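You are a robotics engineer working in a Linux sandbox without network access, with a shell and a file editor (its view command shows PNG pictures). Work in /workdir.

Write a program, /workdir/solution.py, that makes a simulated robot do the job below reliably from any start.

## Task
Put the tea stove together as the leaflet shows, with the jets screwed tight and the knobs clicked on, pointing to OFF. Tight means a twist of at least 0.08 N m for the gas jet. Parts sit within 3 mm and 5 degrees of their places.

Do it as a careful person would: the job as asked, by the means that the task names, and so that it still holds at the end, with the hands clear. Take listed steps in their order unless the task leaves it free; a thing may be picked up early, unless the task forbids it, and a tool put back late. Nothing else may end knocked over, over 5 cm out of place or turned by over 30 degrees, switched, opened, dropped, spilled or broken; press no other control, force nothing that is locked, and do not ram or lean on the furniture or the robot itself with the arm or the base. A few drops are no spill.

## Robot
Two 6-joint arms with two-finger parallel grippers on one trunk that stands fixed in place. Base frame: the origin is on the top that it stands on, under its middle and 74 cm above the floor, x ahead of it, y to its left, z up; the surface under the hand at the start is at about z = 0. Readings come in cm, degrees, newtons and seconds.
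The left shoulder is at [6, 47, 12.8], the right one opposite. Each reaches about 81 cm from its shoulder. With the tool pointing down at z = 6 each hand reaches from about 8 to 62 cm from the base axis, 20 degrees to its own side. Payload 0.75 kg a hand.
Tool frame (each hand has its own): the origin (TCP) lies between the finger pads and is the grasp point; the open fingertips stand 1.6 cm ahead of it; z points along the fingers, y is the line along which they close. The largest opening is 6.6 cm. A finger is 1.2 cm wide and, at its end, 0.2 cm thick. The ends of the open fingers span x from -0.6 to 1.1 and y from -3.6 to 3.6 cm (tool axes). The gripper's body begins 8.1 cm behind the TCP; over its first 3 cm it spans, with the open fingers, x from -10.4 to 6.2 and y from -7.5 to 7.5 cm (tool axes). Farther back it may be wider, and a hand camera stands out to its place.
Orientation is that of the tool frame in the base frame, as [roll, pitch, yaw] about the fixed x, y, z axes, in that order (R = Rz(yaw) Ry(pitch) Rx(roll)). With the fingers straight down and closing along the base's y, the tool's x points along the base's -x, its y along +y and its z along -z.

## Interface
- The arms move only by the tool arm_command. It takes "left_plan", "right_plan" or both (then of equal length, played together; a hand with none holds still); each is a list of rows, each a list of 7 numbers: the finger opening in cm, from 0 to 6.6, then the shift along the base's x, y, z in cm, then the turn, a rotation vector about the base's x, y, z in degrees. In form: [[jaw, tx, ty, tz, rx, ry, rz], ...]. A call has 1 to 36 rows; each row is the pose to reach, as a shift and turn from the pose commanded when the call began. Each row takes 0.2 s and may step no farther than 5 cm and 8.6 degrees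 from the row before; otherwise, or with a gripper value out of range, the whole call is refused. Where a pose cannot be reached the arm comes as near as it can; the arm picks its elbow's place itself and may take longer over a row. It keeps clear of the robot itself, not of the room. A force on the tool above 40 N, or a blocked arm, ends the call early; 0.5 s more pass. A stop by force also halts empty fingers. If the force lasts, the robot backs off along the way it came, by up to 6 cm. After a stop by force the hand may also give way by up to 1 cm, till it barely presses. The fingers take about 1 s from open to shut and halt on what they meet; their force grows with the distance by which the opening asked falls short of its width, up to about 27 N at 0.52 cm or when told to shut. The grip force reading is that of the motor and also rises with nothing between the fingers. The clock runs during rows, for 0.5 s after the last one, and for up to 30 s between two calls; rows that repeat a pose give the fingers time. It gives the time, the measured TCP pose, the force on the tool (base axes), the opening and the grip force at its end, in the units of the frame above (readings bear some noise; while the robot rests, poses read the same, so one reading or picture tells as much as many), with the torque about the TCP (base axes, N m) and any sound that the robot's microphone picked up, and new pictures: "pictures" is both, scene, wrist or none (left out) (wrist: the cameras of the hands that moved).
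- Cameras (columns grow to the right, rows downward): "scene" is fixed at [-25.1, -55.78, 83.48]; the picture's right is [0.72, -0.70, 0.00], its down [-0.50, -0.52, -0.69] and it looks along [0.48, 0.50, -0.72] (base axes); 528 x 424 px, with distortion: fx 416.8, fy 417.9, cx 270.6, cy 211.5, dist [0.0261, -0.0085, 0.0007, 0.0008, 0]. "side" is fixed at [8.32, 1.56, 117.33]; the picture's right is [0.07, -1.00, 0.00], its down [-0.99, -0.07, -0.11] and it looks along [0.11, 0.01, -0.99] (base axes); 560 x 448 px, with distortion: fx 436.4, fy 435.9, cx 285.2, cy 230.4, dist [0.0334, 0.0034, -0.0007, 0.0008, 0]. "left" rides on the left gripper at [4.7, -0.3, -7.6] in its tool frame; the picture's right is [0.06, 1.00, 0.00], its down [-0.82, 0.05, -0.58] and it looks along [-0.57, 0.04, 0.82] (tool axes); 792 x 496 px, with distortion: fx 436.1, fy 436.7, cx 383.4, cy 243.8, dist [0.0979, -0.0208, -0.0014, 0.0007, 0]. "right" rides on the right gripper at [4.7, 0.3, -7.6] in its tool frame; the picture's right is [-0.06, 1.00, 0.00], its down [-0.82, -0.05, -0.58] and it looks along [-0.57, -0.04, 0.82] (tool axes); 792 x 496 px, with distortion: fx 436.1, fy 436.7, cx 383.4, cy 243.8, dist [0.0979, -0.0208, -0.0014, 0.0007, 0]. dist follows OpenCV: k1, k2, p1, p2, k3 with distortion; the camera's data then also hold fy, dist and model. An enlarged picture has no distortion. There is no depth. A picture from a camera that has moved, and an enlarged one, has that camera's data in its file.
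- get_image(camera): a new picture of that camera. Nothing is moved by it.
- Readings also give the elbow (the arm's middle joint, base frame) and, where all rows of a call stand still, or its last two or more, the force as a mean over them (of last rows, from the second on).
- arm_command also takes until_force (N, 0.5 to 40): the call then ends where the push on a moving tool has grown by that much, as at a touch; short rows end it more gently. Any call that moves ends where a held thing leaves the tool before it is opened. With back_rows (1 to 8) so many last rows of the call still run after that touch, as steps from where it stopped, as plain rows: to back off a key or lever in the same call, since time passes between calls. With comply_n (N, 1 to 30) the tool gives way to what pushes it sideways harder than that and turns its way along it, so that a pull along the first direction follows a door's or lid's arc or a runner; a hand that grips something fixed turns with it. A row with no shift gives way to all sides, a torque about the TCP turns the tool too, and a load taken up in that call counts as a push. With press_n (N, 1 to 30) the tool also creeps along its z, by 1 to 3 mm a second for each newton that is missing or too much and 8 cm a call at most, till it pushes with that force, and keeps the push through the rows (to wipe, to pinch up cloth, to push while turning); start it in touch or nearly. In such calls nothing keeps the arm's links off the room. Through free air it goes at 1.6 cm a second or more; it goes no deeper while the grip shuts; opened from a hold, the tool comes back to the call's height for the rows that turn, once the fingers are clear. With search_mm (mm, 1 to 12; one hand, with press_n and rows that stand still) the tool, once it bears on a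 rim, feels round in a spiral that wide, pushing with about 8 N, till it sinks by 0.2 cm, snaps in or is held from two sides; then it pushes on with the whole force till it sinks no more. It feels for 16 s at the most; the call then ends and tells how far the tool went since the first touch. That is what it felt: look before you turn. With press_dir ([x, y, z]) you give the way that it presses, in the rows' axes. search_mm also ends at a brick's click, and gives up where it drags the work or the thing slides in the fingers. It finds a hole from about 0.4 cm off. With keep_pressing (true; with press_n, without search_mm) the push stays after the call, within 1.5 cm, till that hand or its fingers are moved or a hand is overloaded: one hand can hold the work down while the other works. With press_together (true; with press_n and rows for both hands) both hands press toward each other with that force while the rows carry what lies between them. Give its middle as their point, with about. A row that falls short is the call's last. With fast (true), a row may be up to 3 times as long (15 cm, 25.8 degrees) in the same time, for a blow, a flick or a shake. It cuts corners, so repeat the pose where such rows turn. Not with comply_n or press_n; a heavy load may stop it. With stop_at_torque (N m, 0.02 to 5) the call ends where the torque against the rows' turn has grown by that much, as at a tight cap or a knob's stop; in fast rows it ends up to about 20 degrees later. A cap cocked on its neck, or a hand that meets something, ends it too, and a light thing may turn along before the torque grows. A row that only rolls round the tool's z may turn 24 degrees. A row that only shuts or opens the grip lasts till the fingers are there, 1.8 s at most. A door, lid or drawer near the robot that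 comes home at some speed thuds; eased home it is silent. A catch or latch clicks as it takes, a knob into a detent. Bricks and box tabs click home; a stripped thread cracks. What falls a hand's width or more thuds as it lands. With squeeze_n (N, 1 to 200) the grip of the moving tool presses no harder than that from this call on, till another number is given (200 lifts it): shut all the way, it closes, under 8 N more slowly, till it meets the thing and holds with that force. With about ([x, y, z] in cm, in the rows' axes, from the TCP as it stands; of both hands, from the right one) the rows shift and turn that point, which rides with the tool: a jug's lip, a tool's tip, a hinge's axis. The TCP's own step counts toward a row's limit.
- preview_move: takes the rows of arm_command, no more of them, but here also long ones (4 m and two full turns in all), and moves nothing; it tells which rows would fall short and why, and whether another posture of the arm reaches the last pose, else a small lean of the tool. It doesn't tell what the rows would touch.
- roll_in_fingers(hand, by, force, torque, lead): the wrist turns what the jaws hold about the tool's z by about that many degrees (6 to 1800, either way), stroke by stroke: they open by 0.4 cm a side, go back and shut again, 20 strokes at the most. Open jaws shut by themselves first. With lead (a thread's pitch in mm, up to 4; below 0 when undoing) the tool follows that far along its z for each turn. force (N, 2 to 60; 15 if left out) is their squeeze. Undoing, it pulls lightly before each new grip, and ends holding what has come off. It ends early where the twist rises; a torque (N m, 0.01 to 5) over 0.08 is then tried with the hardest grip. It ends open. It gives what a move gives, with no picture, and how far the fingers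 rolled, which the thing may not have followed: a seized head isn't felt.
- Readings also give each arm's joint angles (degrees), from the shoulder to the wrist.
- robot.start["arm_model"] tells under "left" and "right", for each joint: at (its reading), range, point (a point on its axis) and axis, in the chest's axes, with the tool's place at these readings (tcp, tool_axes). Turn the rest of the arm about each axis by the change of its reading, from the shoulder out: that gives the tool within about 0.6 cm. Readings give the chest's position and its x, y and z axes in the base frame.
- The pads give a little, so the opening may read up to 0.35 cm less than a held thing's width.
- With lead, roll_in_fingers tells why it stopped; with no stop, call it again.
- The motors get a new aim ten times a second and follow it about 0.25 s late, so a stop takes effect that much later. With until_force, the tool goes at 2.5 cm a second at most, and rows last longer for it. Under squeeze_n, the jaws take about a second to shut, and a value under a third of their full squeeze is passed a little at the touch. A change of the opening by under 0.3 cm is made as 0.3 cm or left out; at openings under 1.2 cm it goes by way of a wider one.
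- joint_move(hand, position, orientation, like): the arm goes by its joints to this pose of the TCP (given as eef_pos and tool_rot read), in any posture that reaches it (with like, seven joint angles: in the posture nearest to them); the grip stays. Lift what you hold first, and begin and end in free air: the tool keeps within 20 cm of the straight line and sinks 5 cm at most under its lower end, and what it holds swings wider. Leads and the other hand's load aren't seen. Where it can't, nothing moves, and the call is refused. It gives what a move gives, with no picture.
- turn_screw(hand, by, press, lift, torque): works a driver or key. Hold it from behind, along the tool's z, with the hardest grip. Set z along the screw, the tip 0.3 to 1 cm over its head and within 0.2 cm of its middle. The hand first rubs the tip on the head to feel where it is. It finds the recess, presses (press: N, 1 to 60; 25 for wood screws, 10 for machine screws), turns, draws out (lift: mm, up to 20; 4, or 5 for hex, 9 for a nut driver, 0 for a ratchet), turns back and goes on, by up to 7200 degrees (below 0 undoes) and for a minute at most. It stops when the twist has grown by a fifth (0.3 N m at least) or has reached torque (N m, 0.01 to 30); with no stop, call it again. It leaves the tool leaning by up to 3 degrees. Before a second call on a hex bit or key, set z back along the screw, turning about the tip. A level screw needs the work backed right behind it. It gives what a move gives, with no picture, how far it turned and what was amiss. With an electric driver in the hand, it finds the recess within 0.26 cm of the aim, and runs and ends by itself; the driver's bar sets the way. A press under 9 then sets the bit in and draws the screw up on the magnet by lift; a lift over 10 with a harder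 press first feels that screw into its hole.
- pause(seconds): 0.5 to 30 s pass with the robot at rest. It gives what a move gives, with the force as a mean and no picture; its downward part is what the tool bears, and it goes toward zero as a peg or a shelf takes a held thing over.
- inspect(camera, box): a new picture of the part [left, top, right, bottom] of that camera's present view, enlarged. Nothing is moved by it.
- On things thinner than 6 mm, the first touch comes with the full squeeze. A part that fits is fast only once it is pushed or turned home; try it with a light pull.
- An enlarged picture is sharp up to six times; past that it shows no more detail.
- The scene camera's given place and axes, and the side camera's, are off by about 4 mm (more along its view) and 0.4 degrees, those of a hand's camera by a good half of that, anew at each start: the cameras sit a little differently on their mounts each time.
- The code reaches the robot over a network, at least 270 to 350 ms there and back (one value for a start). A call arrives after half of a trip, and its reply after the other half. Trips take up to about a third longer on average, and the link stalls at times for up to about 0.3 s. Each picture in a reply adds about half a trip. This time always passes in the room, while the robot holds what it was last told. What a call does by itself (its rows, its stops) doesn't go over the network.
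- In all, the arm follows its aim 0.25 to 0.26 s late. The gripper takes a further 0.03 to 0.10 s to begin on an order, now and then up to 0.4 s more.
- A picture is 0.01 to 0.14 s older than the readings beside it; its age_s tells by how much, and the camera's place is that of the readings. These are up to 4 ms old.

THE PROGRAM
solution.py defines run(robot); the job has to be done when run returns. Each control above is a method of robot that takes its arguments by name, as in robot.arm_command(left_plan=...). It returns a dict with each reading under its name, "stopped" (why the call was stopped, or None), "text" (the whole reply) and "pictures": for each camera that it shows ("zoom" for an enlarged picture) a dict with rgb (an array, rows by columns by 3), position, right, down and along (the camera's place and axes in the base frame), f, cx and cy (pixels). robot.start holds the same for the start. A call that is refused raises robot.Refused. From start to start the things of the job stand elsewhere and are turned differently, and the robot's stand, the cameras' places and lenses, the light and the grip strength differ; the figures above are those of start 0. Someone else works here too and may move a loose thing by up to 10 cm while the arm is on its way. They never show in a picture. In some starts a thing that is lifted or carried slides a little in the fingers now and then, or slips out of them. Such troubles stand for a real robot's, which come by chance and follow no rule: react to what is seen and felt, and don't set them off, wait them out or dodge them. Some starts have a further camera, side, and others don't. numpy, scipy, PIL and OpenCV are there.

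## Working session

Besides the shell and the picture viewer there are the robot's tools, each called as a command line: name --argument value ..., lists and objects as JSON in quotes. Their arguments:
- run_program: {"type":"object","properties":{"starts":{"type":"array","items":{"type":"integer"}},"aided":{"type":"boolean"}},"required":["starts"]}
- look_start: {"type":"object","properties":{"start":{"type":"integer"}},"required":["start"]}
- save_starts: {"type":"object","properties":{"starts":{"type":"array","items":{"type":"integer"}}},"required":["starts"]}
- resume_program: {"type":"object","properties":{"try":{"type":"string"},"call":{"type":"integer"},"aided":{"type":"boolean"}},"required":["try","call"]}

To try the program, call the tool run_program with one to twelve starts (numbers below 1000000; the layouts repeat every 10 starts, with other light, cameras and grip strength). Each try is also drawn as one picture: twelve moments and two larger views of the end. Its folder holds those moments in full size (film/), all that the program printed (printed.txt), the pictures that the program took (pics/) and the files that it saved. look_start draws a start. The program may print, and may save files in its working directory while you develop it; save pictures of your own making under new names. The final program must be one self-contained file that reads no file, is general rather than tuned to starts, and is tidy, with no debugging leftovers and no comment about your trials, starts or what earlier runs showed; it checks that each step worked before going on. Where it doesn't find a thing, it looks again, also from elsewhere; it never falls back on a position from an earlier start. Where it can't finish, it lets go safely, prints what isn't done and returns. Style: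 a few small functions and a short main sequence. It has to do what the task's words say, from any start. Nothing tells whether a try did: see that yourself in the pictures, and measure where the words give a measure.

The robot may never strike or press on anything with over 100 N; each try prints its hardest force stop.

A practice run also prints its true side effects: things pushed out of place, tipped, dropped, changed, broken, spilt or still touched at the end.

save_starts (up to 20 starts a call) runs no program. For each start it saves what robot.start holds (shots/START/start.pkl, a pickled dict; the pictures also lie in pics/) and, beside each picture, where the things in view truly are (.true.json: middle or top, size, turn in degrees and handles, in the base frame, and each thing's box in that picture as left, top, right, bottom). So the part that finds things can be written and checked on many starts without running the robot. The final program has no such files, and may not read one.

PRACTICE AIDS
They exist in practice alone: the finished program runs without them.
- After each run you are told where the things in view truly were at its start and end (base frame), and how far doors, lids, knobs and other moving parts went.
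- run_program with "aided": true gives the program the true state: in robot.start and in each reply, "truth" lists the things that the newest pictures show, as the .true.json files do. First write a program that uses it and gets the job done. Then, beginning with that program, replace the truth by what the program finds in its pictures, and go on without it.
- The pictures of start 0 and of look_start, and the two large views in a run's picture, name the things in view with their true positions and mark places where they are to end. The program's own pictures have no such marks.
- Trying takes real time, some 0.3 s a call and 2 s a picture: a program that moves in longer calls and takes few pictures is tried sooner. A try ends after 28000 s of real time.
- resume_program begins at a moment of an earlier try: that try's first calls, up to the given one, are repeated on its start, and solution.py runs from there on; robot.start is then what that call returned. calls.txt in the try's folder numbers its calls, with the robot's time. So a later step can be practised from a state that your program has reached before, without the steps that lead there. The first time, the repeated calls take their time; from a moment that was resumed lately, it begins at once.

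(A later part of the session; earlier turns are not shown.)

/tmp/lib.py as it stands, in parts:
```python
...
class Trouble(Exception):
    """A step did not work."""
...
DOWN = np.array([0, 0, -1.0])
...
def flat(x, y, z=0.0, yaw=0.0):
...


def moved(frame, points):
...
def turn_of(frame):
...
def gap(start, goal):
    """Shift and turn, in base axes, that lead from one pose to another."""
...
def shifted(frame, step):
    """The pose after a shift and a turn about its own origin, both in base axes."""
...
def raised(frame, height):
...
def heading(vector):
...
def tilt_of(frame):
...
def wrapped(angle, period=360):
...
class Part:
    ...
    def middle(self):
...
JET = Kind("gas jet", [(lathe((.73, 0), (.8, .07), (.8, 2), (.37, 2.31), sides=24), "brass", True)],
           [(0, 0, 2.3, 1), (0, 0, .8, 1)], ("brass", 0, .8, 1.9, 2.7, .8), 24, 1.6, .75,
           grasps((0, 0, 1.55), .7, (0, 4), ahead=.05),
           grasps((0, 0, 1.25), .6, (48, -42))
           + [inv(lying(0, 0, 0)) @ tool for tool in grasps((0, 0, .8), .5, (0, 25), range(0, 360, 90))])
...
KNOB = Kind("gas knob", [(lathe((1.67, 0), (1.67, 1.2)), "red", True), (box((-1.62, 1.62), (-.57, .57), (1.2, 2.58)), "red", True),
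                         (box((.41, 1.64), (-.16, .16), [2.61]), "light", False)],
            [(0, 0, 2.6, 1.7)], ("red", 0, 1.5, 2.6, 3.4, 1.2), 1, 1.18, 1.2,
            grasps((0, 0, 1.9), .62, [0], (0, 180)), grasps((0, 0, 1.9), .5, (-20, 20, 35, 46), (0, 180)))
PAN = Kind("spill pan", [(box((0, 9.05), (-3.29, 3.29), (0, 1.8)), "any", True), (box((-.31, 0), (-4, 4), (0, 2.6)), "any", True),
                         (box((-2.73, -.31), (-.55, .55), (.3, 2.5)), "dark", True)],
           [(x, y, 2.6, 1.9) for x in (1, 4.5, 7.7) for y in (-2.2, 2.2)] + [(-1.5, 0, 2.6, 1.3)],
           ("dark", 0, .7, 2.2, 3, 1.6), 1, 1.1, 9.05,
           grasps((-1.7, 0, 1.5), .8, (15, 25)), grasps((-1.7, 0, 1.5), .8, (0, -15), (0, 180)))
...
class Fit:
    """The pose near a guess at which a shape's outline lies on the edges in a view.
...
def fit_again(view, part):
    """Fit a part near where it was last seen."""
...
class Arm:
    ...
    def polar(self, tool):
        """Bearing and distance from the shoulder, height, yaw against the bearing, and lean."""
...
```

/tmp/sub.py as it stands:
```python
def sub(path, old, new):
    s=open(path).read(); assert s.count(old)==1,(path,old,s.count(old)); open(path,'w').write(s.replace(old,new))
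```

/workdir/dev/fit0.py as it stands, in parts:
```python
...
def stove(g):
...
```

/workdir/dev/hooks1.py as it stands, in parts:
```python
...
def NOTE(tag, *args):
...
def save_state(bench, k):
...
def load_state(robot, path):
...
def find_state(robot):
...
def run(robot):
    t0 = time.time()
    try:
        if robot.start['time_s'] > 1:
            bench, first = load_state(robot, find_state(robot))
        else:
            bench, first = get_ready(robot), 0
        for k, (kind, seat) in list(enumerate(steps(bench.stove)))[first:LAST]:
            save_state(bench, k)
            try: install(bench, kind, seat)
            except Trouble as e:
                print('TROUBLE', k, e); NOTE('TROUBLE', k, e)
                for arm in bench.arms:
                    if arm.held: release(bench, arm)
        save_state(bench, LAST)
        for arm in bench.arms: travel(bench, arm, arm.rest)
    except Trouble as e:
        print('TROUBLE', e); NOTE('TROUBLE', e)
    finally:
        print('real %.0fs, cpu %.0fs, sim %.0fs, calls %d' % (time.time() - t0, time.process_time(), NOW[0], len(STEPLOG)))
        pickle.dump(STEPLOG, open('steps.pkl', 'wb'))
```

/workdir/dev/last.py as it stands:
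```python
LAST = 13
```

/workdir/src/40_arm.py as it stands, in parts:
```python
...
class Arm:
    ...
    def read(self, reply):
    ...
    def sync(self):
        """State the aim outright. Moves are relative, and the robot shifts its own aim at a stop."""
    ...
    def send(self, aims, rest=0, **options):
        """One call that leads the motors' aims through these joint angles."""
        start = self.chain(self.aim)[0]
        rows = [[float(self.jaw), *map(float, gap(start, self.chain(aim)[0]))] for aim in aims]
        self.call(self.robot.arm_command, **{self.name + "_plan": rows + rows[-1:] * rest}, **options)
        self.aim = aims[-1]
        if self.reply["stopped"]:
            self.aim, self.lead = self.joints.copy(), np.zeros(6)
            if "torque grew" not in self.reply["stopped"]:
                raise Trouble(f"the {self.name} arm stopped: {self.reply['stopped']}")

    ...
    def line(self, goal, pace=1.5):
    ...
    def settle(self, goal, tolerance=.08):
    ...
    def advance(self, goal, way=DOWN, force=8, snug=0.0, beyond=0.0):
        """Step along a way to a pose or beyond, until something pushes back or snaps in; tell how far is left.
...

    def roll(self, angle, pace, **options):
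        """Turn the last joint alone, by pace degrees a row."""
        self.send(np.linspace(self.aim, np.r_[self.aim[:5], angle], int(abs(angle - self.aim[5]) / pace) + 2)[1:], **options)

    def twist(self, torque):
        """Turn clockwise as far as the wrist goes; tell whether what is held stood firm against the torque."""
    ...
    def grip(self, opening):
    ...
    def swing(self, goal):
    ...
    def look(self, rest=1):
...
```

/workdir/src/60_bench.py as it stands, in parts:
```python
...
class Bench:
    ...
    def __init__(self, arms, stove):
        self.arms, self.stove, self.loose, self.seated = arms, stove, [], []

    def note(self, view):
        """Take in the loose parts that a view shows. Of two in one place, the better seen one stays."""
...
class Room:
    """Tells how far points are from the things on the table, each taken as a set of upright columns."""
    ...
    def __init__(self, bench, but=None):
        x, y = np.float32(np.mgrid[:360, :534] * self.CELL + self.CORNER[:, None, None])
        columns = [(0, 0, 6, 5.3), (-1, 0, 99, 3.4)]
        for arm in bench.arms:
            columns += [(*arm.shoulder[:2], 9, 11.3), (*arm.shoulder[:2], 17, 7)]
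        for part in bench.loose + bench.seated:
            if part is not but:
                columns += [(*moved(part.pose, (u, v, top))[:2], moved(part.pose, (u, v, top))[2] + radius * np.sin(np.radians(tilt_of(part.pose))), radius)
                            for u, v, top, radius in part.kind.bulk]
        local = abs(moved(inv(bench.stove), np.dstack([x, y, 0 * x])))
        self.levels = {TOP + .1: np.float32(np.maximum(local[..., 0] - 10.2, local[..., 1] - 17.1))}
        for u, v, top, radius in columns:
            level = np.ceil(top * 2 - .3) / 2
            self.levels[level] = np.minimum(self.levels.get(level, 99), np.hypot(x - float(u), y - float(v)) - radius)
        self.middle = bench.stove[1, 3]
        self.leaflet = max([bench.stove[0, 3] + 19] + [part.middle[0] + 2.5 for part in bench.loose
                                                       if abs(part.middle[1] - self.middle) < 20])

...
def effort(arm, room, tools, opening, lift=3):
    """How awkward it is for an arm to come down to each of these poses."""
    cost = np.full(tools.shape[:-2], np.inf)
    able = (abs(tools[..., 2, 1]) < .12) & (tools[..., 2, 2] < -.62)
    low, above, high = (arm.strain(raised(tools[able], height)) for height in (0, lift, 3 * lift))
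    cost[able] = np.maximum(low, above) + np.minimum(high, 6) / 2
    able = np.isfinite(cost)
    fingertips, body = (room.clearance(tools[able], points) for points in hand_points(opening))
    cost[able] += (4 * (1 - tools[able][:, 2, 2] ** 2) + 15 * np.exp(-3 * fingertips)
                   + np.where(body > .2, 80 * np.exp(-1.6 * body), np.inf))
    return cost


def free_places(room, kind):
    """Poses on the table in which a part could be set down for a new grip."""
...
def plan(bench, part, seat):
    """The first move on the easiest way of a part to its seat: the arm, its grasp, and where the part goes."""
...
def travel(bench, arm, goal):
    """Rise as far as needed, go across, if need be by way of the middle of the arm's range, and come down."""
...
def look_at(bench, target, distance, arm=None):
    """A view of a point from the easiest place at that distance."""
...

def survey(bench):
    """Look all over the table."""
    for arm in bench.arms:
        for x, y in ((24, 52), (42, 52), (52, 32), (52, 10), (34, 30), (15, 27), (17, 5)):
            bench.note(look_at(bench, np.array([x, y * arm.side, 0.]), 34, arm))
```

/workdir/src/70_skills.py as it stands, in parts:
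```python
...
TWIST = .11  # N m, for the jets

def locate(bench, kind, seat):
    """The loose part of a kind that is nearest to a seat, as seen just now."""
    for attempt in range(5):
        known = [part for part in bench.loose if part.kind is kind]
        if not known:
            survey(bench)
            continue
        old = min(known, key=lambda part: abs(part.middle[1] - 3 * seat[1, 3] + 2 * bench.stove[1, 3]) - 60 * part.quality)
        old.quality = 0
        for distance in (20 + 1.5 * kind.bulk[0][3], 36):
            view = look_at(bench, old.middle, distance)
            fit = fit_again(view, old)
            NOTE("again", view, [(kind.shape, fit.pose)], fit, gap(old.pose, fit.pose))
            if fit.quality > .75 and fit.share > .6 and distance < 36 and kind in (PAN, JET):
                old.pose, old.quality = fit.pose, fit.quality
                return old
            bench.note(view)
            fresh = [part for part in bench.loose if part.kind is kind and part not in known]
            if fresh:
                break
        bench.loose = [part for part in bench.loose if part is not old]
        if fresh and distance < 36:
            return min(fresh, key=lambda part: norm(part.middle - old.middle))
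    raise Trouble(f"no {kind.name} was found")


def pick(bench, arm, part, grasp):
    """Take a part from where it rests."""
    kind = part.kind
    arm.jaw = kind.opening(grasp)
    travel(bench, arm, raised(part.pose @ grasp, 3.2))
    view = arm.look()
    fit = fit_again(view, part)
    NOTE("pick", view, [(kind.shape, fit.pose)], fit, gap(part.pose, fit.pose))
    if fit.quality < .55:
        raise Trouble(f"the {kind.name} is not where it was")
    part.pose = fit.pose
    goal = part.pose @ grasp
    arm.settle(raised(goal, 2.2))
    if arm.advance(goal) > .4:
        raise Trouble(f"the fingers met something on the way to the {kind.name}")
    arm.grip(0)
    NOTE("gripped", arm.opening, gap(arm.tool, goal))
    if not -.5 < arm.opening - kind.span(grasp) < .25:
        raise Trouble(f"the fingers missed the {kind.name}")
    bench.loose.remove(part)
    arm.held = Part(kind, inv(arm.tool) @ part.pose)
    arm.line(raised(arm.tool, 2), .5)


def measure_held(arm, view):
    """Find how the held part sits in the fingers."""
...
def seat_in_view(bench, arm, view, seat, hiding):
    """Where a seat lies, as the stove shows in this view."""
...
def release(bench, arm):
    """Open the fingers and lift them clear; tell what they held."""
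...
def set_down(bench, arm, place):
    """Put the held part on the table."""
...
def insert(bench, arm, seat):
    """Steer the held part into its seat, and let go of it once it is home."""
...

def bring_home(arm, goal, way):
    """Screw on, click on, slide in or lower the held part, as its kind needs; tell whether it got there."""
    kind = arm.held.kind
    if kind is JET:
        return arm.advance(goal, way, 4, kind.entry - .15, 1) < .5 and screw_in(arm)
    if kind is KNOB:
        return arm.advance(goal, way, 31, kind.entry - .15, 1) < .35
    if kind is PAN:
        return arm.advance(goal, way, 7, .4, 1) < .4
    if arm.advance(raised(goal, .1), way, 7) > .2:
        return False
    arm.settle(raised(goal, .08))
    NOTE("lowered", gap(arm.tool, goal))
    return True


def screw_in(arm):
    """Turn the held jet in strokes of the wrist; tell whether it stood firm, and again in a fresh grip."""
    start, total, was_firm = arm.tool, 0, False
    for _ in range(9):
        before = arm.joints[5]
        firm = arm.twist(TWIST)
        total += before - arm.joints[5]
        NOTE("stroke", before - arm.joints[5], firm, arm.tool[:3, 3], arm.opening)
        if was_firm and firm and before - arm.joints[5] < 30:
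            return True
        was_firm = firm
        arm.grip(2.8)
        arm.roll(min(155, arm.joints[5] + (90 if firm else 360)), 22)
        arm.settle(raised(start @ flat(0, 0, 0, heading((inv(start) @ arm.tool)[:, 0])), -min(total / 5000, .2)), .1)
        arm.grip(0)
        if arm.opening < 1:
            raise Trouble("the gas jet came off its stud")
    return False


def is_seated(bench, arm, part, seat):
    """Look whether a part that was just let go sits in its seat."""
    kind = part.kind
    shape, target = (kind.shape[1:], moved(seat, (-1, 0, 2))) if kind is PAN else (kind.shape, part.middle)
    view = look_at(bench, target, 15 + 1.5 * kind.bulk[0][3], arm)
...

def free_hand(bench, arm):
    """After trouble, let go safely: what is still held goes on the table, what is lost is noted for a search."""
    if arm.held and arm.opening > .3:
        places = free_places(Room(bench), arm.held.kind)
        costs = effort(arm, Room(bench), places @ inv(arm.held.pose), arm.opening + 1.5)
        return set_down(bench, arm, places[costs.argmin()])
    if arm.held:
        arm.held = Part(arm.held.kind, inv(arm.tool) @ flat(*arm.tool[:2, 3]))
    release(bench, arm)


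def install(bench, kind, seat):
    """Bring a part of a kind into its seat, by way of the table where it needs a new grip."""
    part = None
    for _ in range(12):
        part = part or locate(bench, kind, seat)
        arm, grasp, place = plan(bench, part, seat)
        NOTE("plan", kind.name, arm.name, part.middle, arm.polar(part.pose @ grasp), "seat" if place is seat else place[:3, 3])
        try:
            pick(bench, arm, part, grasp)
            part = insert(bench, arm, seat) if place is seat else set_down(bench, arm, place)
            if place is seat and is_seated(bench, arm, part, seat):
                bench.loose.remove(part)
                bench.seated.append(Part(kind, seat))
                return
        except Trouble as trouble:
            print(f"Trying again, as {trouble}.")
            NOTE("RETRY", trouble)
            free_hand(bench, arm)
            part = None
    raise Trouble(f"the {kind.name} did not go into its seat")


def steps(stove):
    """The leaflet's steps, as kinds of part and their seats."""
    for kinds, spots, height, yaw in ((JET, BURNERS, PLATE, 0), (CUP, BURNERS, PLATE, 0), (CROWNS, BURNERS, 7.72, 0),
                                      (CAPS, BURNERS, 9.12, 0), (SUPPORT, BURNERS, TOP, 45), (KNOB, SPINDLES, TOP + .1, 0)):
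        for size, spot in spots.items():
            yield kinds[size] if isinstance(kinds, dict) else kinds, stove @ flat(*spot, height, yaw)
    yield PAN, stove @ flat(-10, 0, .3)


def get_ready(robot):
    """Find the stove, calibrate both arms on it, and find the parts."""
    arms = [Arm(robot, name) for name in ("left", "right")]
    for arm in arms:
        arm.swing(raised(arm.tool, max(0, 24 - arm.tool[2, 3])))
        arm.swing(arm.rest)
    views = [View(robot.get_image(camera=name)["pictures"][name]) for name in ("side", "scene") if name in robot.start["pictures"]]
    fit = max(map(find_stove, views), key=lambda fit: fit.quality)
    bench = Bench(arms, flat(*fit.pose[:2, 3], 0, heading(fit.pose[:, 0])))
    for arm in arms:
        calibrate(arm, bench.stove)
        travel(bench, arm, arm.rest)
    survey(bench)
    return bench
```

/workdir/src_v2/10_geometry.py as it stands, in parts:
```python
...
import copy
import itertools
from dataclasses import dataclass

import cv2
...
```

View /workdir/v/a.png

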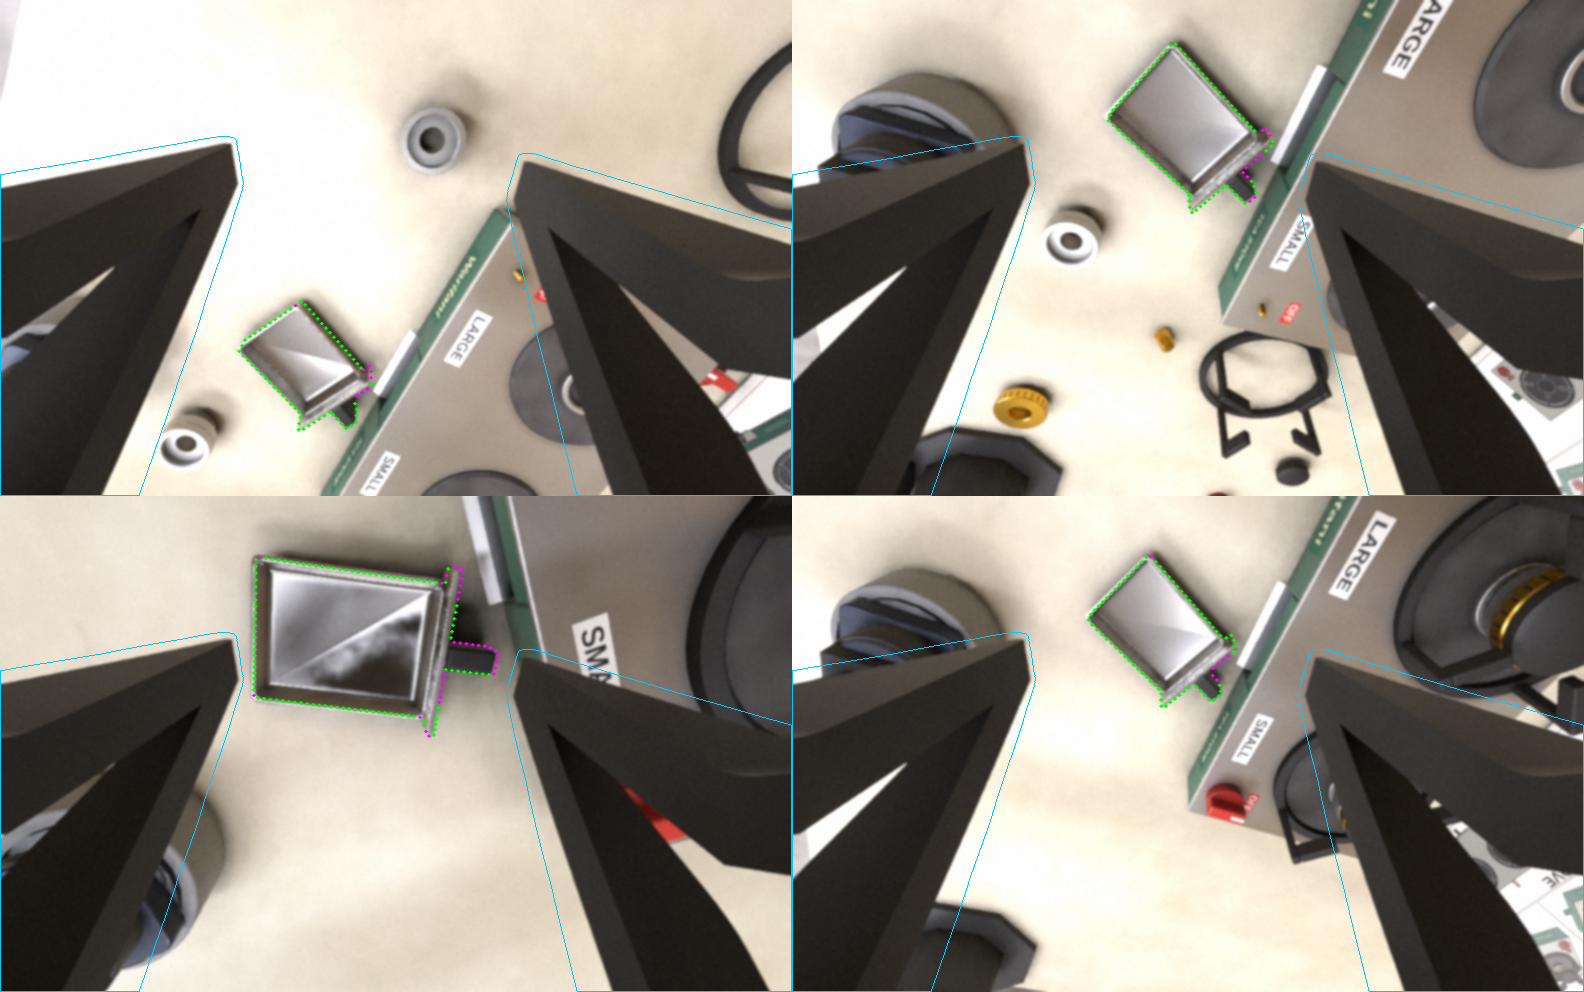

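```bash
cd /workdir; python3 - <<'E'
import sys; sys.path.insert(0,'/tmp')
from sub import sub
s=open('src/70_skills.py').read()
a=s.index('def locate'); b=s.index('def pick')
s=s[:a]+'''def look_again(bench, part, distance):
    """The part as it lies now, seen from a distance at its old place; or another of its kind, or None."""
    view = look_at(bench, part.middle, distance)
    bench.loose = [other for other in bench.loose if other is not part]
    known = list(bench.loose)
    bench.note(view)
    fresh = [new for new in bench.loose if new.kind is part.kind and all(norm(new.middle - old.middle) > 2.2 for old in known)]
    if fresh:
        return min(fresh, key=lambda new: norm(new.middle - part.middle))
    fit = fit_again(view, part)
    NOTE("again", view, [(part.kind.shape, fit.pose)], fit, gap(part.pose, fit.pose))
    if fit.quality > .7 and fit.share > .6:
        bench.loose.append(Part(part.kind, fit.pose, fit.quality))
        return bench.loose[-1]
    return None


def locate(bench, kind, seat):
    """The loose part of a kind that is nearest to a seat, as seen just now."""
    distances = [27, 40, 34]
    for _ in range(8):
        known = [part for part in bench.loose if part.kind is kind]
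        if known:
            old = min(known, key=lambda part: abs(part.middle[1] - 3 * seat[1, 3] + 2 * bench.stove[1, 3]) - 60 * part.quality)
            near = 20 + 1.5 * kind.bulk[0][3]
            part = look_again(bench, old, near)
            if not part and (part := look_again(bench, old, 36)):
                part = look_again(bench, part, near + 5)
            if part:
                return part
        elif distances:
            survey(bench, distances.pop())
    raise Trouble(f"no {kind.name} was found")


'''+s[b:]
a=s.index('def bring_home'); b=s.index('def free_hand')
s=s[:a]+'''def bring_home(arm, goal, way):
    """Screw on, click on, slide in or lower the held part, as its kind needs; tell whether it got there."""
    kind = arm.held.kind
    if kind is JET:
        return arm.advance(goal, way, 4, kind.entry - .15, 1) < .5 and screw_in(arm)
    if kind is KNOB:
        arm.advance(goal, way, 4, kind.entry - .15, 1)
        return arm.click_in()
    if kind is PAN:
        return arm.advance(goal, way, 7, .4, 1) < .4
    if arm.advance(raised(goal, .1), way, 7) > .2:
        return False
    arm.settle(raised(goal, .08))
    NOTE("lowered", gap(arm.tool, goal))
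    return True


def screw_in(arm):
    """Turn the held jet in strokes of the wrist; tell whether it stood firm, and again in a fresh grip."""
    start, total, was_firm = arm.tool, 0, False
    for _ in range(9):
        before = arm.joints[5]
        firm = arm.twist(TWIST)
        total += before - arm.joints[5]
        NOTE("stroke", before - arm.joints[5], firm, arm.tool[:3, 3] - start[:3, 3], arm.opening)
        if was_firm and firm and before - arm.joints[5] < 30:
            return True
        was_firm = firm
        arm.grip(2.8)
        arm.roll(min(155, arm.joints[5] + (90 if firm else 360)), 22)
        goal = raised(start @ flat(0, 0, 0, heading((inv(start) @ arm.tool)[:, 0])), -min(total / 5000, .2))
        arm.settle(raised(goal, .7), .1)
        arm.advance(goal)
        arm.grip(0)
        if arm.opening < 1:
            raise Trouble("the gas jet came off its stud")
    return False


def is_seated(bench, arm, part, seat):
    """Look whether a part that was just let go sits in its seat."""
    kind = part.kind
    shape, target = (kind.shape[1:], moved(seat, (-1, 0, 2))) if kind is PAN else (kind.shape, part.middle)
    for distance in (15, 20):
        view = look_at(bench, target, distance + 1.5 * kind.bulk[0][3], arm)
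        fit = Fit(view, shape, part.pose, (.4, .4, .3, 4, 4, 6), (14, 9, 5, 3, 2), flat(*target))
        off = inv(seat_in_view(bench, arm, view, seat, [(shape, fit.pose)])) @ fit.pose
        NOTE("check", view, [(shape, fit.pose)], fit, np.r_[off[:3, 3], turn_of(off)])
        turned = abs(wrapped(heading(off[:, 0]), 360 / kind.turns)) * (kind.turns <= 4)
        if fit.quality > .5 and (kind is JET or abs(off[:3, 3]).max() < .3 and turned < 4 and (kind is PAN or tilt_of(off) < 5)):
            return True
    part.pose = fit.pose
    return False


'''+s[b:]
open('src/70_skills.py','w').write(s)
sub('src/70_skills.py','''    survey(bench)
    return bench''','''    survey(bench, 34)
    return bench''')
sub('src/70_skills.py','''    for arm in arms:
        arm.swing(raised''','''    for arm in arms:
        arm.sync()
        arm.swing(raised''')
sub('src/60_bench.py','def survey(bench):\n    """Look all over the table."""','def survey(bench, distance):\n    """Look all over the table."""')
sub('src/60_bench.py','0.]), 34, arm))','0.]), distance, arm))')
sub('src/40_arm.py','''    def roll(self, angle''','''    def click_in(self):
        """Feel for the hole under what is held and press it home; tell whether it snapped in."""
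        slack = self.aim - self.joints
        self.send([self.aim], rest=5, press_n=28, search_mm=3)
        NOTE("search", [l for l in self.reply["text"].split("\\n") if not l.startswith(("left", "right", "chest", "time"))], self.force)
        snapped, self.aim = "snap" in self.reply["text"], self.joints + slack
        self.sync()
        return snapped

    def roll(self, angle''')
E
cat > dev/x5.py <<'E'
OFFS = [(0, 0), (.12, 0), (-.15, .1), (0, -.2)]
def run(robot):
    try:
        bench, first = load_state(robot, find_state(robot))
        for kind, seat in list(steps(bench.stove))[10:12]:
            part = locate(bench, kind, seat)
            while True:
                arm, grasp, place = plan(bench, part, seat); pick(bench, arm, part, grasp)
                if place is seat: break
                part = set_down(bench, arm, place)
            start = kind.entry + .9
            travel(bench, arm, raised(seat, start + 3) @ inv(arm.held.pose))
            for off in OFFS:
                for above in (1.2, 0):
                    view = arm.look(); measure_held(arm, view)
                    goal = seat_in_view(bench, arm, view, seat, [(kind.shape, arm.tool @ arm.held.pose)]) @ inv(arm.held.pose)
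                    aim = shifted(goal, np.r_[off, 0])
                    arm.settle(raised(aim, start + above))
                left = arm.advance(aim, DOWN, 4, kind.entry - .15, 1)
                t = NOW[0]; ok = arm.click_in()
                NOTE('RESULT', arm.name, off, left, ok, gap(goal, arm.tool), arm.force, NOW[0] - t)
                if off is OFFS[-1]: break
                try: arm.advance(raised(arm.tool, 2), -DOWN, 30)
                except Trouble as e: NOTE('pull', e); break
                if arm.opening < .5 : break
                arm.line(raised(goal, start + 1.5), .6); arm.sync()
            part = release(bench, arm); is_seated(bench, arm, part, seat); bench.loose.remove(part); bench.seated.append(Part(kind, seat))
    finally:
        pickle.dump(STEPLOG, open('steps.pkl', 'wb'))
E
./build.sh dev/hooks1.py dev/x5.py; ./states.sh 025_start16 | head -2
```

```text
state 0 t=234.5 call 94
state 1 t=508.5 call 256
```

resume_program --try "025_start16" --call 94

```text
start 16: the program crashed; ended at 313 s after 44 calls; force stops 0; side effects: stove knob large is still touched; picture: runs/028_start16/film.png
truly, at the start (base frame, cm): pan support middle [42.4, 42.5, 3.3], turned 100.0 degrees; mixer cup middle [17.1, 29.3, 1.5], turned 160.0 degrees; large flame crown middle [9.4, -29.4, 1.0], turned 59.0 degrees; large burner cap middle [20.6, 50.5, 0.9], turned -154.0 degrees; pan support middle [33.7, -17.2, 3.3], turned 22.0 degrees; mixer cup middle [10.5, -4.4, 1.5], turned 165.0 degrees; small flame crown middle [40.1, 58.7, 1.0], turned 92.0 degrees; small burner cap middle [44.8, -32.9, 0.9], turned 62.0 degrees; spill pan middle [17.6, 6.7, 1.3], turned 63.0 degrees; gas jet middle [42.5, 31.1, 0.8], turned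 158.0 degrees; gas knob middle [48.3, 22.7, 1.3], turned 86.0 degrees; gas jet middle [21.6, -14.6, 0.8], turned -52.0 degrees; gas knob middle [38.7, -43.9, 1.3], turned 3.0 degrees
truly, at the end (base frame, cm): pan support middle [42.4, 42.5, 3.3], turned 100.0 degrees; mixer cup middle [17.1, 29.3, 1.5], turned 160.0 degrees; large flame crown middle [9.4, -29.4, 1.0], turned 59.0 degrees; large burner cap middle [20.6, 50.5, 0.9], turned -154.0 degrees; pan support middle [33.7, -17.2, 3.3], turned 22.0 degrees; mixer cup middle [10.5, -4.4, 1.5], turned 165.0 degrees; small flame crown middle [40.1, 58.7, 1.0], turned 92.0 degrees; small burner cap middle [44.8, -32.9, 0.9], turned 62.0 degrees; spill pan middle [17.6, 6.7, 1.3], turned 63.0 degrees; gas jet middle [42.5, 31.1, 0.8], turned 158.0 degrees; gas knob middle [26.9, 24.0, 6.4], turned -90.0 degrees; gas jet middle [21.6, -14.6, 0.8], turned -52.0 degrees; gas knob middle [38.7, -43.9, 1.3], turned 3.0 degrees; leaflet middle [62.2, 7.4, 13.3], turned -91.0 degrees
state (0, 0.0, '/workdir/runs/025_start16/state_234.5.pkl')
Traceback (most recent call last):
  File "solution.py", line 1319, in run
    t = NOW[0]; ok = arm.click_in()
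                     ~~~~~~~~~~~~^^
  File "solution.py", line 695, in click_in
    self.send([self.aim], rest=5, press_n=28, search_mm=3)
    ~~~~~~~~~^^^^^^^^^^^^^^^^^^^^^^^^^^^^^^^^^^^^^^^^^^^^^
  File "solution.py", line 633, in send
    raise Trouble(f"the {self.name} arm stopped: {self.reply['stopped']}")
<run_path>.Trouble: the left arm stopped: stopped in row 6 (left hand): it sank and bears again, or is held from two sides; the commanded pose is now the measured one
```

```bash
cd /workdir; python3 - <<'E'
import sys; sys.path.insert(0,'/tmp')
from sub import sub
sub('src/40_arm.py','''if "torque grew" not in self.reply["stopped"]:''','''if any(words in self.reply["stopped"] for words in ("passed its limit", "blocked", "left the tool")):''')
E
./build.sh dev/hooks1.py dev/x5.py; python3 -c "
import pickle; S=pickle.load(open('runs/028_start16/steps.pkl','rb')); print(S[-1]['text'])"; tail -3 runs/028_start16/notes.txt | cut -c1-200
```

```text
time_s: 313.1
left_eef_pos: [27.22, 23.85, 7.78]
left_tool_rot: [-179.7, 2.2, 176.6]
left_wrist_force: [2.1, -0.7, 3.4]
left_mean force: [-1.78, 1.91, 13.18]
left_wrist_torque: [0.25, 0.47, 0.02]
left_width: 1.09
left_grasp_force: 33.2
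left_joint angles: [48.4, -1.9, 0.0, 122.5, -1.5, 57.7, 45.7]
left_elbow: [9.3, 43.29, 43.0]
right_eef_pos: [27.1, -47.93, 29.84]
right_tool_rot: [-175.0, -1.1, 179.8]
right_wrist_force: [-0.6, -0.1, -0.1]
right_mean force: [-0.42, -0.03, -0.04]
right_wrist_torque: [0.03, 0.01, -0.02]
right_width: 6.6
right_grasp_force: 0.1
right_joint angles: [2.2, -25.6, 0.0, 101.5, -5.2, 105.4, 1.0]
right_elbow: [-1.59, -47.29, 42.41]
left joints allow a turn about the tool's z of: [220.0, -130.0]
the left tool went since the first touch: [-0.1, 0.01, -0.88]
chest position: [-0.01, 0.0, 12.79]
chest axes: [[1.0, 0.0, 0.0001], [0.0, 1.0, 0.0001], [-0.0001, -0.0001, 1.0]]
heard: snap
stopped in row 6 (left hand): it sank and bears again, or is held from two sides; the commanded pose is now the measured one
 297.4 stove #6 q0.95 n180 s0.15 [-0.04  0.05  0.02 -0.58 -1.06 -0.18]
 307.0   adv [-0.02  0.03 -0.99  0.    0.39  0.13] 1.69:4 1.48:5 1.30:5 1.18:4 1.00:7 0.99:13 0.99:10
 313.1 reply stopped in row 6 (left hand): it sank and bears again, or is held from two sides; the commanded pose is now the measured one
```

resume_program --try "025_start16" --call 94

```text
start 16: the program ran to its end; ended at 652 s after 284 calls; force stops 0; side effects: none; picture: runs/029_start16/film.png
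truly, at the start (base frame, cm): pan support middle [42.4, 42.5, 3.3], turned 100.0 degrees; mixer cup middle [17.1, 29.3, 1.5], turned 160.0 degrees; large flame crown middle [9.4, -29.4, 1.0], turned 59.0 degrees; large burner cap middle [20.6, 50.5, 0.9], turned -154.0 degrees; pan support middle [33.7, -17.2, 3.3], turned 22.0 degrees; mixer cup middle [10.5, -4.4, 1.5], turned 165.0 degrees; small flame crown middle [40.1, 58.7, 1.0], turned 92.0 degrees; small burner cap middle [44.8, -32.9, 0.9], turned 62.0 degrees; spill pan middle [17.6, 6.7, 1.3], turned 63.0 degrees; gas jet middle [42.5, 31.1, 0.8], turned 158.0 degrees; gas knob middle [48.3, 22.7, 1.3], turned 86.0 degrees; gas jet middle [21.6, -14.6, 0.8], turned -52.0 degrees; gas knob middle [38.7, -43.9, 1.3], turned 3.0 degrees
truly, at the end (base frame, cm): pan support middle [42.4, 42.5, 3.3], turned 100.0 degrees; mixer cup middle [17.1, 29.3, 1.5], turned 160.0 degrees; large flame crown middle [9.4, -29.4, 1.0], turned 59.0 degrees; large burner cap middle [20.6, 50.5, 0.9], turned -154.0 degrees; pan support middle [33.7, -17.2, 3.3], turned 22.0 degrees; mixer cup middle [10.5, -4.4, 1.5], turned 165.0 degrees; small flame crown middle [40.1, 58.7, 1.0], turned 92.0 degrees; small burner cap middle [44.8, -32.9, 0.9], turned 62.0 degrees; spill pan middle [17.6, 6.7, 1.3], turned 63.0 degrees; gas jet middle [42.5, 31.1, 0.8], turned 158.0 degrees; gas knob middle [26.9, 24.0, 6.4], turned -90.0 degrees; gas jet middle [21.6, -14.6, 0.8], turned -52.0 degrees; gas knob middle [26.9, -4.0, 6.4], turned -90.0 degrees; leaflet middle [62.2, 7.4, 13.3], turned -91.0 degrees
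state (0, 0.0, '/workdir/runs/025_start16/state_234.5.pkl')
```

```bash
cd /workdir; grep -E "adv|RESULT|search|pull|check" runs/029_start16/notes.txt | cut -c1-330
```

```text
 274.6   adv [ 0.02 -0.06  0.13 -0.11 -0.25 -0.15] 1.83:3 1.27:4 0.82:4 0.63:5 0.42:4 0.25:4 0.06:4 -0.13:2
 314.6   adv [ 0.06 -0.   -0.23  0.02  0.42  0.34] 1.76:6 1.53:5 1.30:4 1.11:4 0.98:7 0.84:4 0.72:5 0.51:6 0.41:4 0.27:5 0.24:10 0.23:4
 322.2 search ['the left tool went since the first touch: [-0.04, 0.02, -0.09]', 'heard: snap', 'stopped in row 6 (left hand): it sank and bears again, or is held from two sides; the commanded pose is now the measured one'] [ 1.  -1.5  3.4]
 323.3 RESULT left (0, 0) 0.23 True [-0.11  0.01  0.12 -0.46 -0.7  -1.02] [ 0.9 -3.1  2.1] 8.70
 331.6   adv [-0.03 -0.03 -0.05 -0.6  -0.49  0.08] 1.77:5 1.56:8 1.15:8 0.74:7 0.57:6 0.30:6 0.11:6 -0.05:4
 350.6   adv [ 0.03  0.02 -1.09 -0.14 -0.24 -0.18] 1.75:5 1.51:5 1.32:4 1.20:4 1.10:8 1.10:14 1.09:3
 357.4 search ['the left tool went since the first touch: [-0.16, 0.01, -0.95]', 'heard: snap', 'stopped in row 6 (left hand): it sank and bears again, or is held from two sides; the commanded pose is now the measured one'] [ 3.2 -4.5  6.4]
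 358.4 RESULT left (0.12, 0) 1.09 True [-0.08 -0.02  0.12  0.04 -0.07  0.02] [-0.1  1.7  8.2] 7.80
 367.1   adv [ 0.04 -0.08  0.01 -0.8  -0.79  0.29] 1.99:17 1.64:5 1.24:9 0.85:7 0.40:2 0.30:3 0.12:5 0.01:5
 388.2   adv [-0.12  0.18 -0.21 -0.28  0.27  0.37] 1.68:4 1.46:4 1.26:5 1.20:5 1.08:5 0.97:8 0.75:5 0.64:5 0.46:5 0.27:4 0.22:9 0.21:11 0.21:9
 395.6 search ['the left tool went since the first touch: [-0.01, 0.0, -0.11]', 'heard: snap', 'stopped in row 6 (left hand): it sank and bears again, or is held from two sides; the commanded pose is now the measured one'] [ 3.2 -3.3  5.4]
 396.7 RESULT left (-0.15, 0.1) 0.21 True [-0.05 -0.1   0.1   0.58  0.01 -0.98] [ 1.4 -2.1  9.6] 8.50
 405.2   adv [-0.04 -0.06 -0.05 -0.49 -0.4   0.18] 1.98:13 1.62:6 1.24:8 0.90:6 0.60:7 0.36:4 0.23:8 -0.05:4
 420.1   adv [ 0.03 -0.06 -1.07 -0.03  0.07 -0.15] 1.67:4 1.43:3 1.34:4 1.20:3 1.07:12 1.07:7
 424.5 search ['the left tool went since the first touch: [-0.04, 0.13, -0.95]', 'heard: snap', 'stopped in row 6 (left hand): it sank and bears again, or is held from two sides; the commanded pose is now the measured one'] [ 1.  -1.5  4.2]
 425.6 RESULT left (0, -0.2) 1.07 True [-0.09 -0.01  0.11 -0.16 -0.57  0.4 ] [ 1.1 -0.1  6.1] 5.50
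 437.6 check #20 q0.95 n64 s1.00 [-0.01 -0.02  0.16 -1.06 -1.41 -1.99]
 473.2   adv [-0.09  0.02  0.02  0.07 -0.4   0.21] 1.85:4 1.44:4 1.09:4 0.71:5 0.44:4 0.29:5 0.10:4 -0.02:5
 507.9   adv [-0.01 -0.03 -0.11 -0.13  0.16  0.05] 1.76:5 1.43:3 1.28:4 1.25:3 0.98:3 0.81:5 0.72:4 0.46:3 0.32:4 0.12:6 0.12:10 0.11:7
 517.6 search ['the right tool went since the first touch: [-0.05, -0.07, -0.13]', 'heard: snap', 'stopped in row 6 (right hand): it sank and bears again, or is held from two sides; the commanded pose is now the measured one'] [-3.9 -8.9 -4.9]
 518.7 RESULT right (0, 0) 0.11 True [-0.06 -0.05 -0.01  2.25 -1.51 -0.51] [1.9 6.3 5.7] 10.80
 529.1   adv [ 0.02 -0.05  0.03  0.43 -0.46 -0.5 ] 2.00:9 2.01:18 1.61:9 1.41:10 0.92:6 0.49:6 0.40:6 0.27:7 0.09:6 0.03:5
 547.1   adv [ 0.16 -0.04 -0.85  0.07  0.44 -0.35] 1.77:4 1.58:4 1.28:4 1.08:4 1.06:6 0.96:7 0.87:8 0.86:8 0.85:6
 557.2 search ['the right tool went since the first touch: [0.0, -0.08, -0.15]', 'heard: snap', 'stopped in row 6 (right hand): it sank and bears again, or is held from two sides; the commanded pose is now the measured one'] [-1.5 -3.6 -2.2]
 558.3 RESULT right (0.12, 0) 0.85 True [-0.06 -0.03 -0.07  2.44 -1.51 -0.31] [1.  3.  8.4] 11.20
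 569.1   adv [ 0.11  0.09 -0.07  0.57 -0.4   0.13] 2.00:6 2.00:16 1.60:8 1.20:7 0.88:7 0.46:4 0.39:4 0.32:1 0.17:2 -0.07:6
 592.5   adv [-0.07  0.03 -0.9   0.3   0.11  0.24] 1.95:4 1.58:5 1.38:5 1.21:3 1.08:4 0.94:5 0.92:7 0.90:13 0.90:8
 598.3 search ['the right tool went since the first touch: [0.02, -0.1, -0.9]', 'heard: snap', 'stopped in row 6 (right hand): it sank and bears again, or is held from two sides; the commanded pose is now the measured one'] [-2.7 -7.  -3.4]
 599.4 RESULT right (-0.15, 0.1) 0.90 True [-0.05 -0.    0.01  1.09 -0.8  -0.05] [1.9 4.6 8.8] 6.90
 607.7   adv [ 0.05  0.06 -0.03  0.45 -0.27 -0.26] 2.00:12 2.00:17 1.45:8 0.87:5 0.43:8 0.12:2 0.11:3 -0.03:5
 627.7   adv [ 0.02 -0.14 -0.91 -0.42  0.09 -0.4 ] 1.92:4 1.52:4 1.22:-4 1.18:-0 1.00:4 0.98:4 0.97:6 0.93:6 0.91:-2
 637.9 search ['the right tool went since the first touch: [-0.04, -0.09, -0.15]', 'heard: snap', 'stopped in row 6 (right hand): it sank and bears again, or is held from two sides; the commanded pose is now the measured one'] [4.5 9.6 6.3]
 639.0 RESULT right (0, -0.2) 0.91 True [-0.05 -0.1  -0.01  2.69 -0.08  0.06] [-2.9 -5.   1.8] 11.30
 651.5 check #40 q0.95 n63 s1.00 [-0.02  0.01  0.01  0.51 -0.34  1.08]
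```

```bash
cd /workdir; python3 - <<'E'
import sys; sys.path.insert(0,'/tmp')
from sub import sub
s=open('src/70_skills.py').read()
a=s.index('def free_hand'); b=s.index('def steps')
s=s[:a]+'''def free_hand(bench, arm):
    """After trouble, let go safely: what is still held goes on the table, what is lost is noted for a search."""
    with suppress(Trouble):
        if arm.held and arm.opening > .3:
            places = free_places(Room(bench), arm.held.kind)
            costs = effort(arm, Room(bench), places @ inv(arm.held.pose), arm.opening + 1.5)
            set_down(bench, arm, places[costs.argmin()])
    if arm.held and arm.opening <= .3:
        arm.held.pose = inv(arm.tool) @ flat(*arm.tool[:2, 3])
    with suppress(Trouble):
        if arm.held or arm.jaw < 6.6:
            release(bench, arm)


def install(bench, kind, seat):
    """Bring a part of a kind into its seat, by way of the table where it needs a new grip; tell whether it is there."""
    part, bench.mishaps = None, []
    for _ in range(12):
        try:
            part = part or locate(bench, kind, seat)
            if not part:
                break
            arm, grasp, place = plan(bench, part, seat)
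            NOTE("plan", kind.name, arm.name, part.middle, arm.polar(part.pose @ grasp), "seat" if place is seat else place[:3, 3])
            pick(bench, arm, part, grasp)
            part = insert(bench, arm, seat) if place is seat else set_down(bench, arm, place)
            if place is seat and (kind is JET or is_seated(bench, arm, part, seat)):
                bench.loose.remove(part)
                bench.seated.append(Part(kind, seat))
                return True
        except Trouble as trouble:
            print(f"Trying again, as {trouble}.")
            NOTE("RETRY", trouble)
            part = None
            for arm in bench.arms:
                bench.mishaps.append(arm.tool)
                free_hand(bench, arm)
    return False


'''+s[b:]
open('src/70_skills.py','w').write(s)
sub('src/70_skills.py','''    raise Trouble(f"no {kind.name} was found")''','''    print(f"No {kind.name} was found.")
    return None''')
sub('src/70_skills.py','''(kind is JET or abs(off[:3, 3]).max() < .3 and turned < 4 and (kind is PAN or tilt_of(off) < 5))''','''abs(off[:3, 3]).max() < .3 and turned < 4 and (kind is PAN or tilt_of(off) < 5)''')
sub('src/10_geometry.py','import itertools\n','import itertools\nfrom contextlib import suppress\n')
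sub('src/60_bench.py','''        self.arms, self.stove, self.loose, self.seated = arms, stove, [], []
''','''        self.arms, self.stove, self.loose, self.seated = arms, stove, [], []
        self.mishaps = []  # tool poses in which the present step went wrong
''')
sub('src/60_bench.py','''        self.middle = bench.stove[1, 3]
''','''        self.middle, self.mishaps = bench.stove[1, 3], bench.mishaps
''')
sub('src/60_bench.py','''np.inf))
    return cost
''','''np.inf))
    for tool in room.mishaps:
        cost[able] += 6 * np.exp(-norm((tools[able] - tool) * (1, 1, 1, .2), axis=(1, 2)) ** 2)
    return cost
''')
s=open('dev/hooks1.py').read()
a=s.index('            try: install'); b=s.index('        for arm in bench.arms: travel(bench, arm, arm.rest)')
s=s[:a]+'''            if not install(bench, kind, seat):
                print('TROUBLE', k, kind.name); NOTE('TROUBLE', k, kind.name); break
        else: save_state(bench, LAST); print('ALL DONE')
'''+s[b:]
open('dev/hooks1.py','w').write(s)
E
./build.sh dev/hooks1.py dev/last.py; cd dev; python3 p1.py 1 | cut -c1-900
```

```text
1 gaje: L l0 y-16 e1 >(12,16) L l48 y-104 e5 >(13,16) L l4 y2 e0 >e1 | gaje: R l-20 y164 e18 f0.1 >(40,-43) R l-42 y-48 e2 >(49,-44) R l4 y-4 e0 >e4 | micu: L l-0 y-2 e1 >e1 | micu: R l12 y6 e1 >e2 | laflcr: R l-20 y-5 e1 >(13,-12) L l24 y8 e2 >e2 | smflcr: L l24 y-6 e2 >e5 | labuca: L l12 y25 e1 >e3 | smbuca: R l-20 y6 e6 b1.7 >(45,-44) R l24 y26 e2 >e3 | pasu: L l0 y14 e0 >e1 | pasu: R l15 y29 e1 >e1 | gakn: L l-0 y67 e1 >e0 | gakn: R l-0 y-19 e0 >e1 | sppa: L l15 y91 e4 >e2
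```

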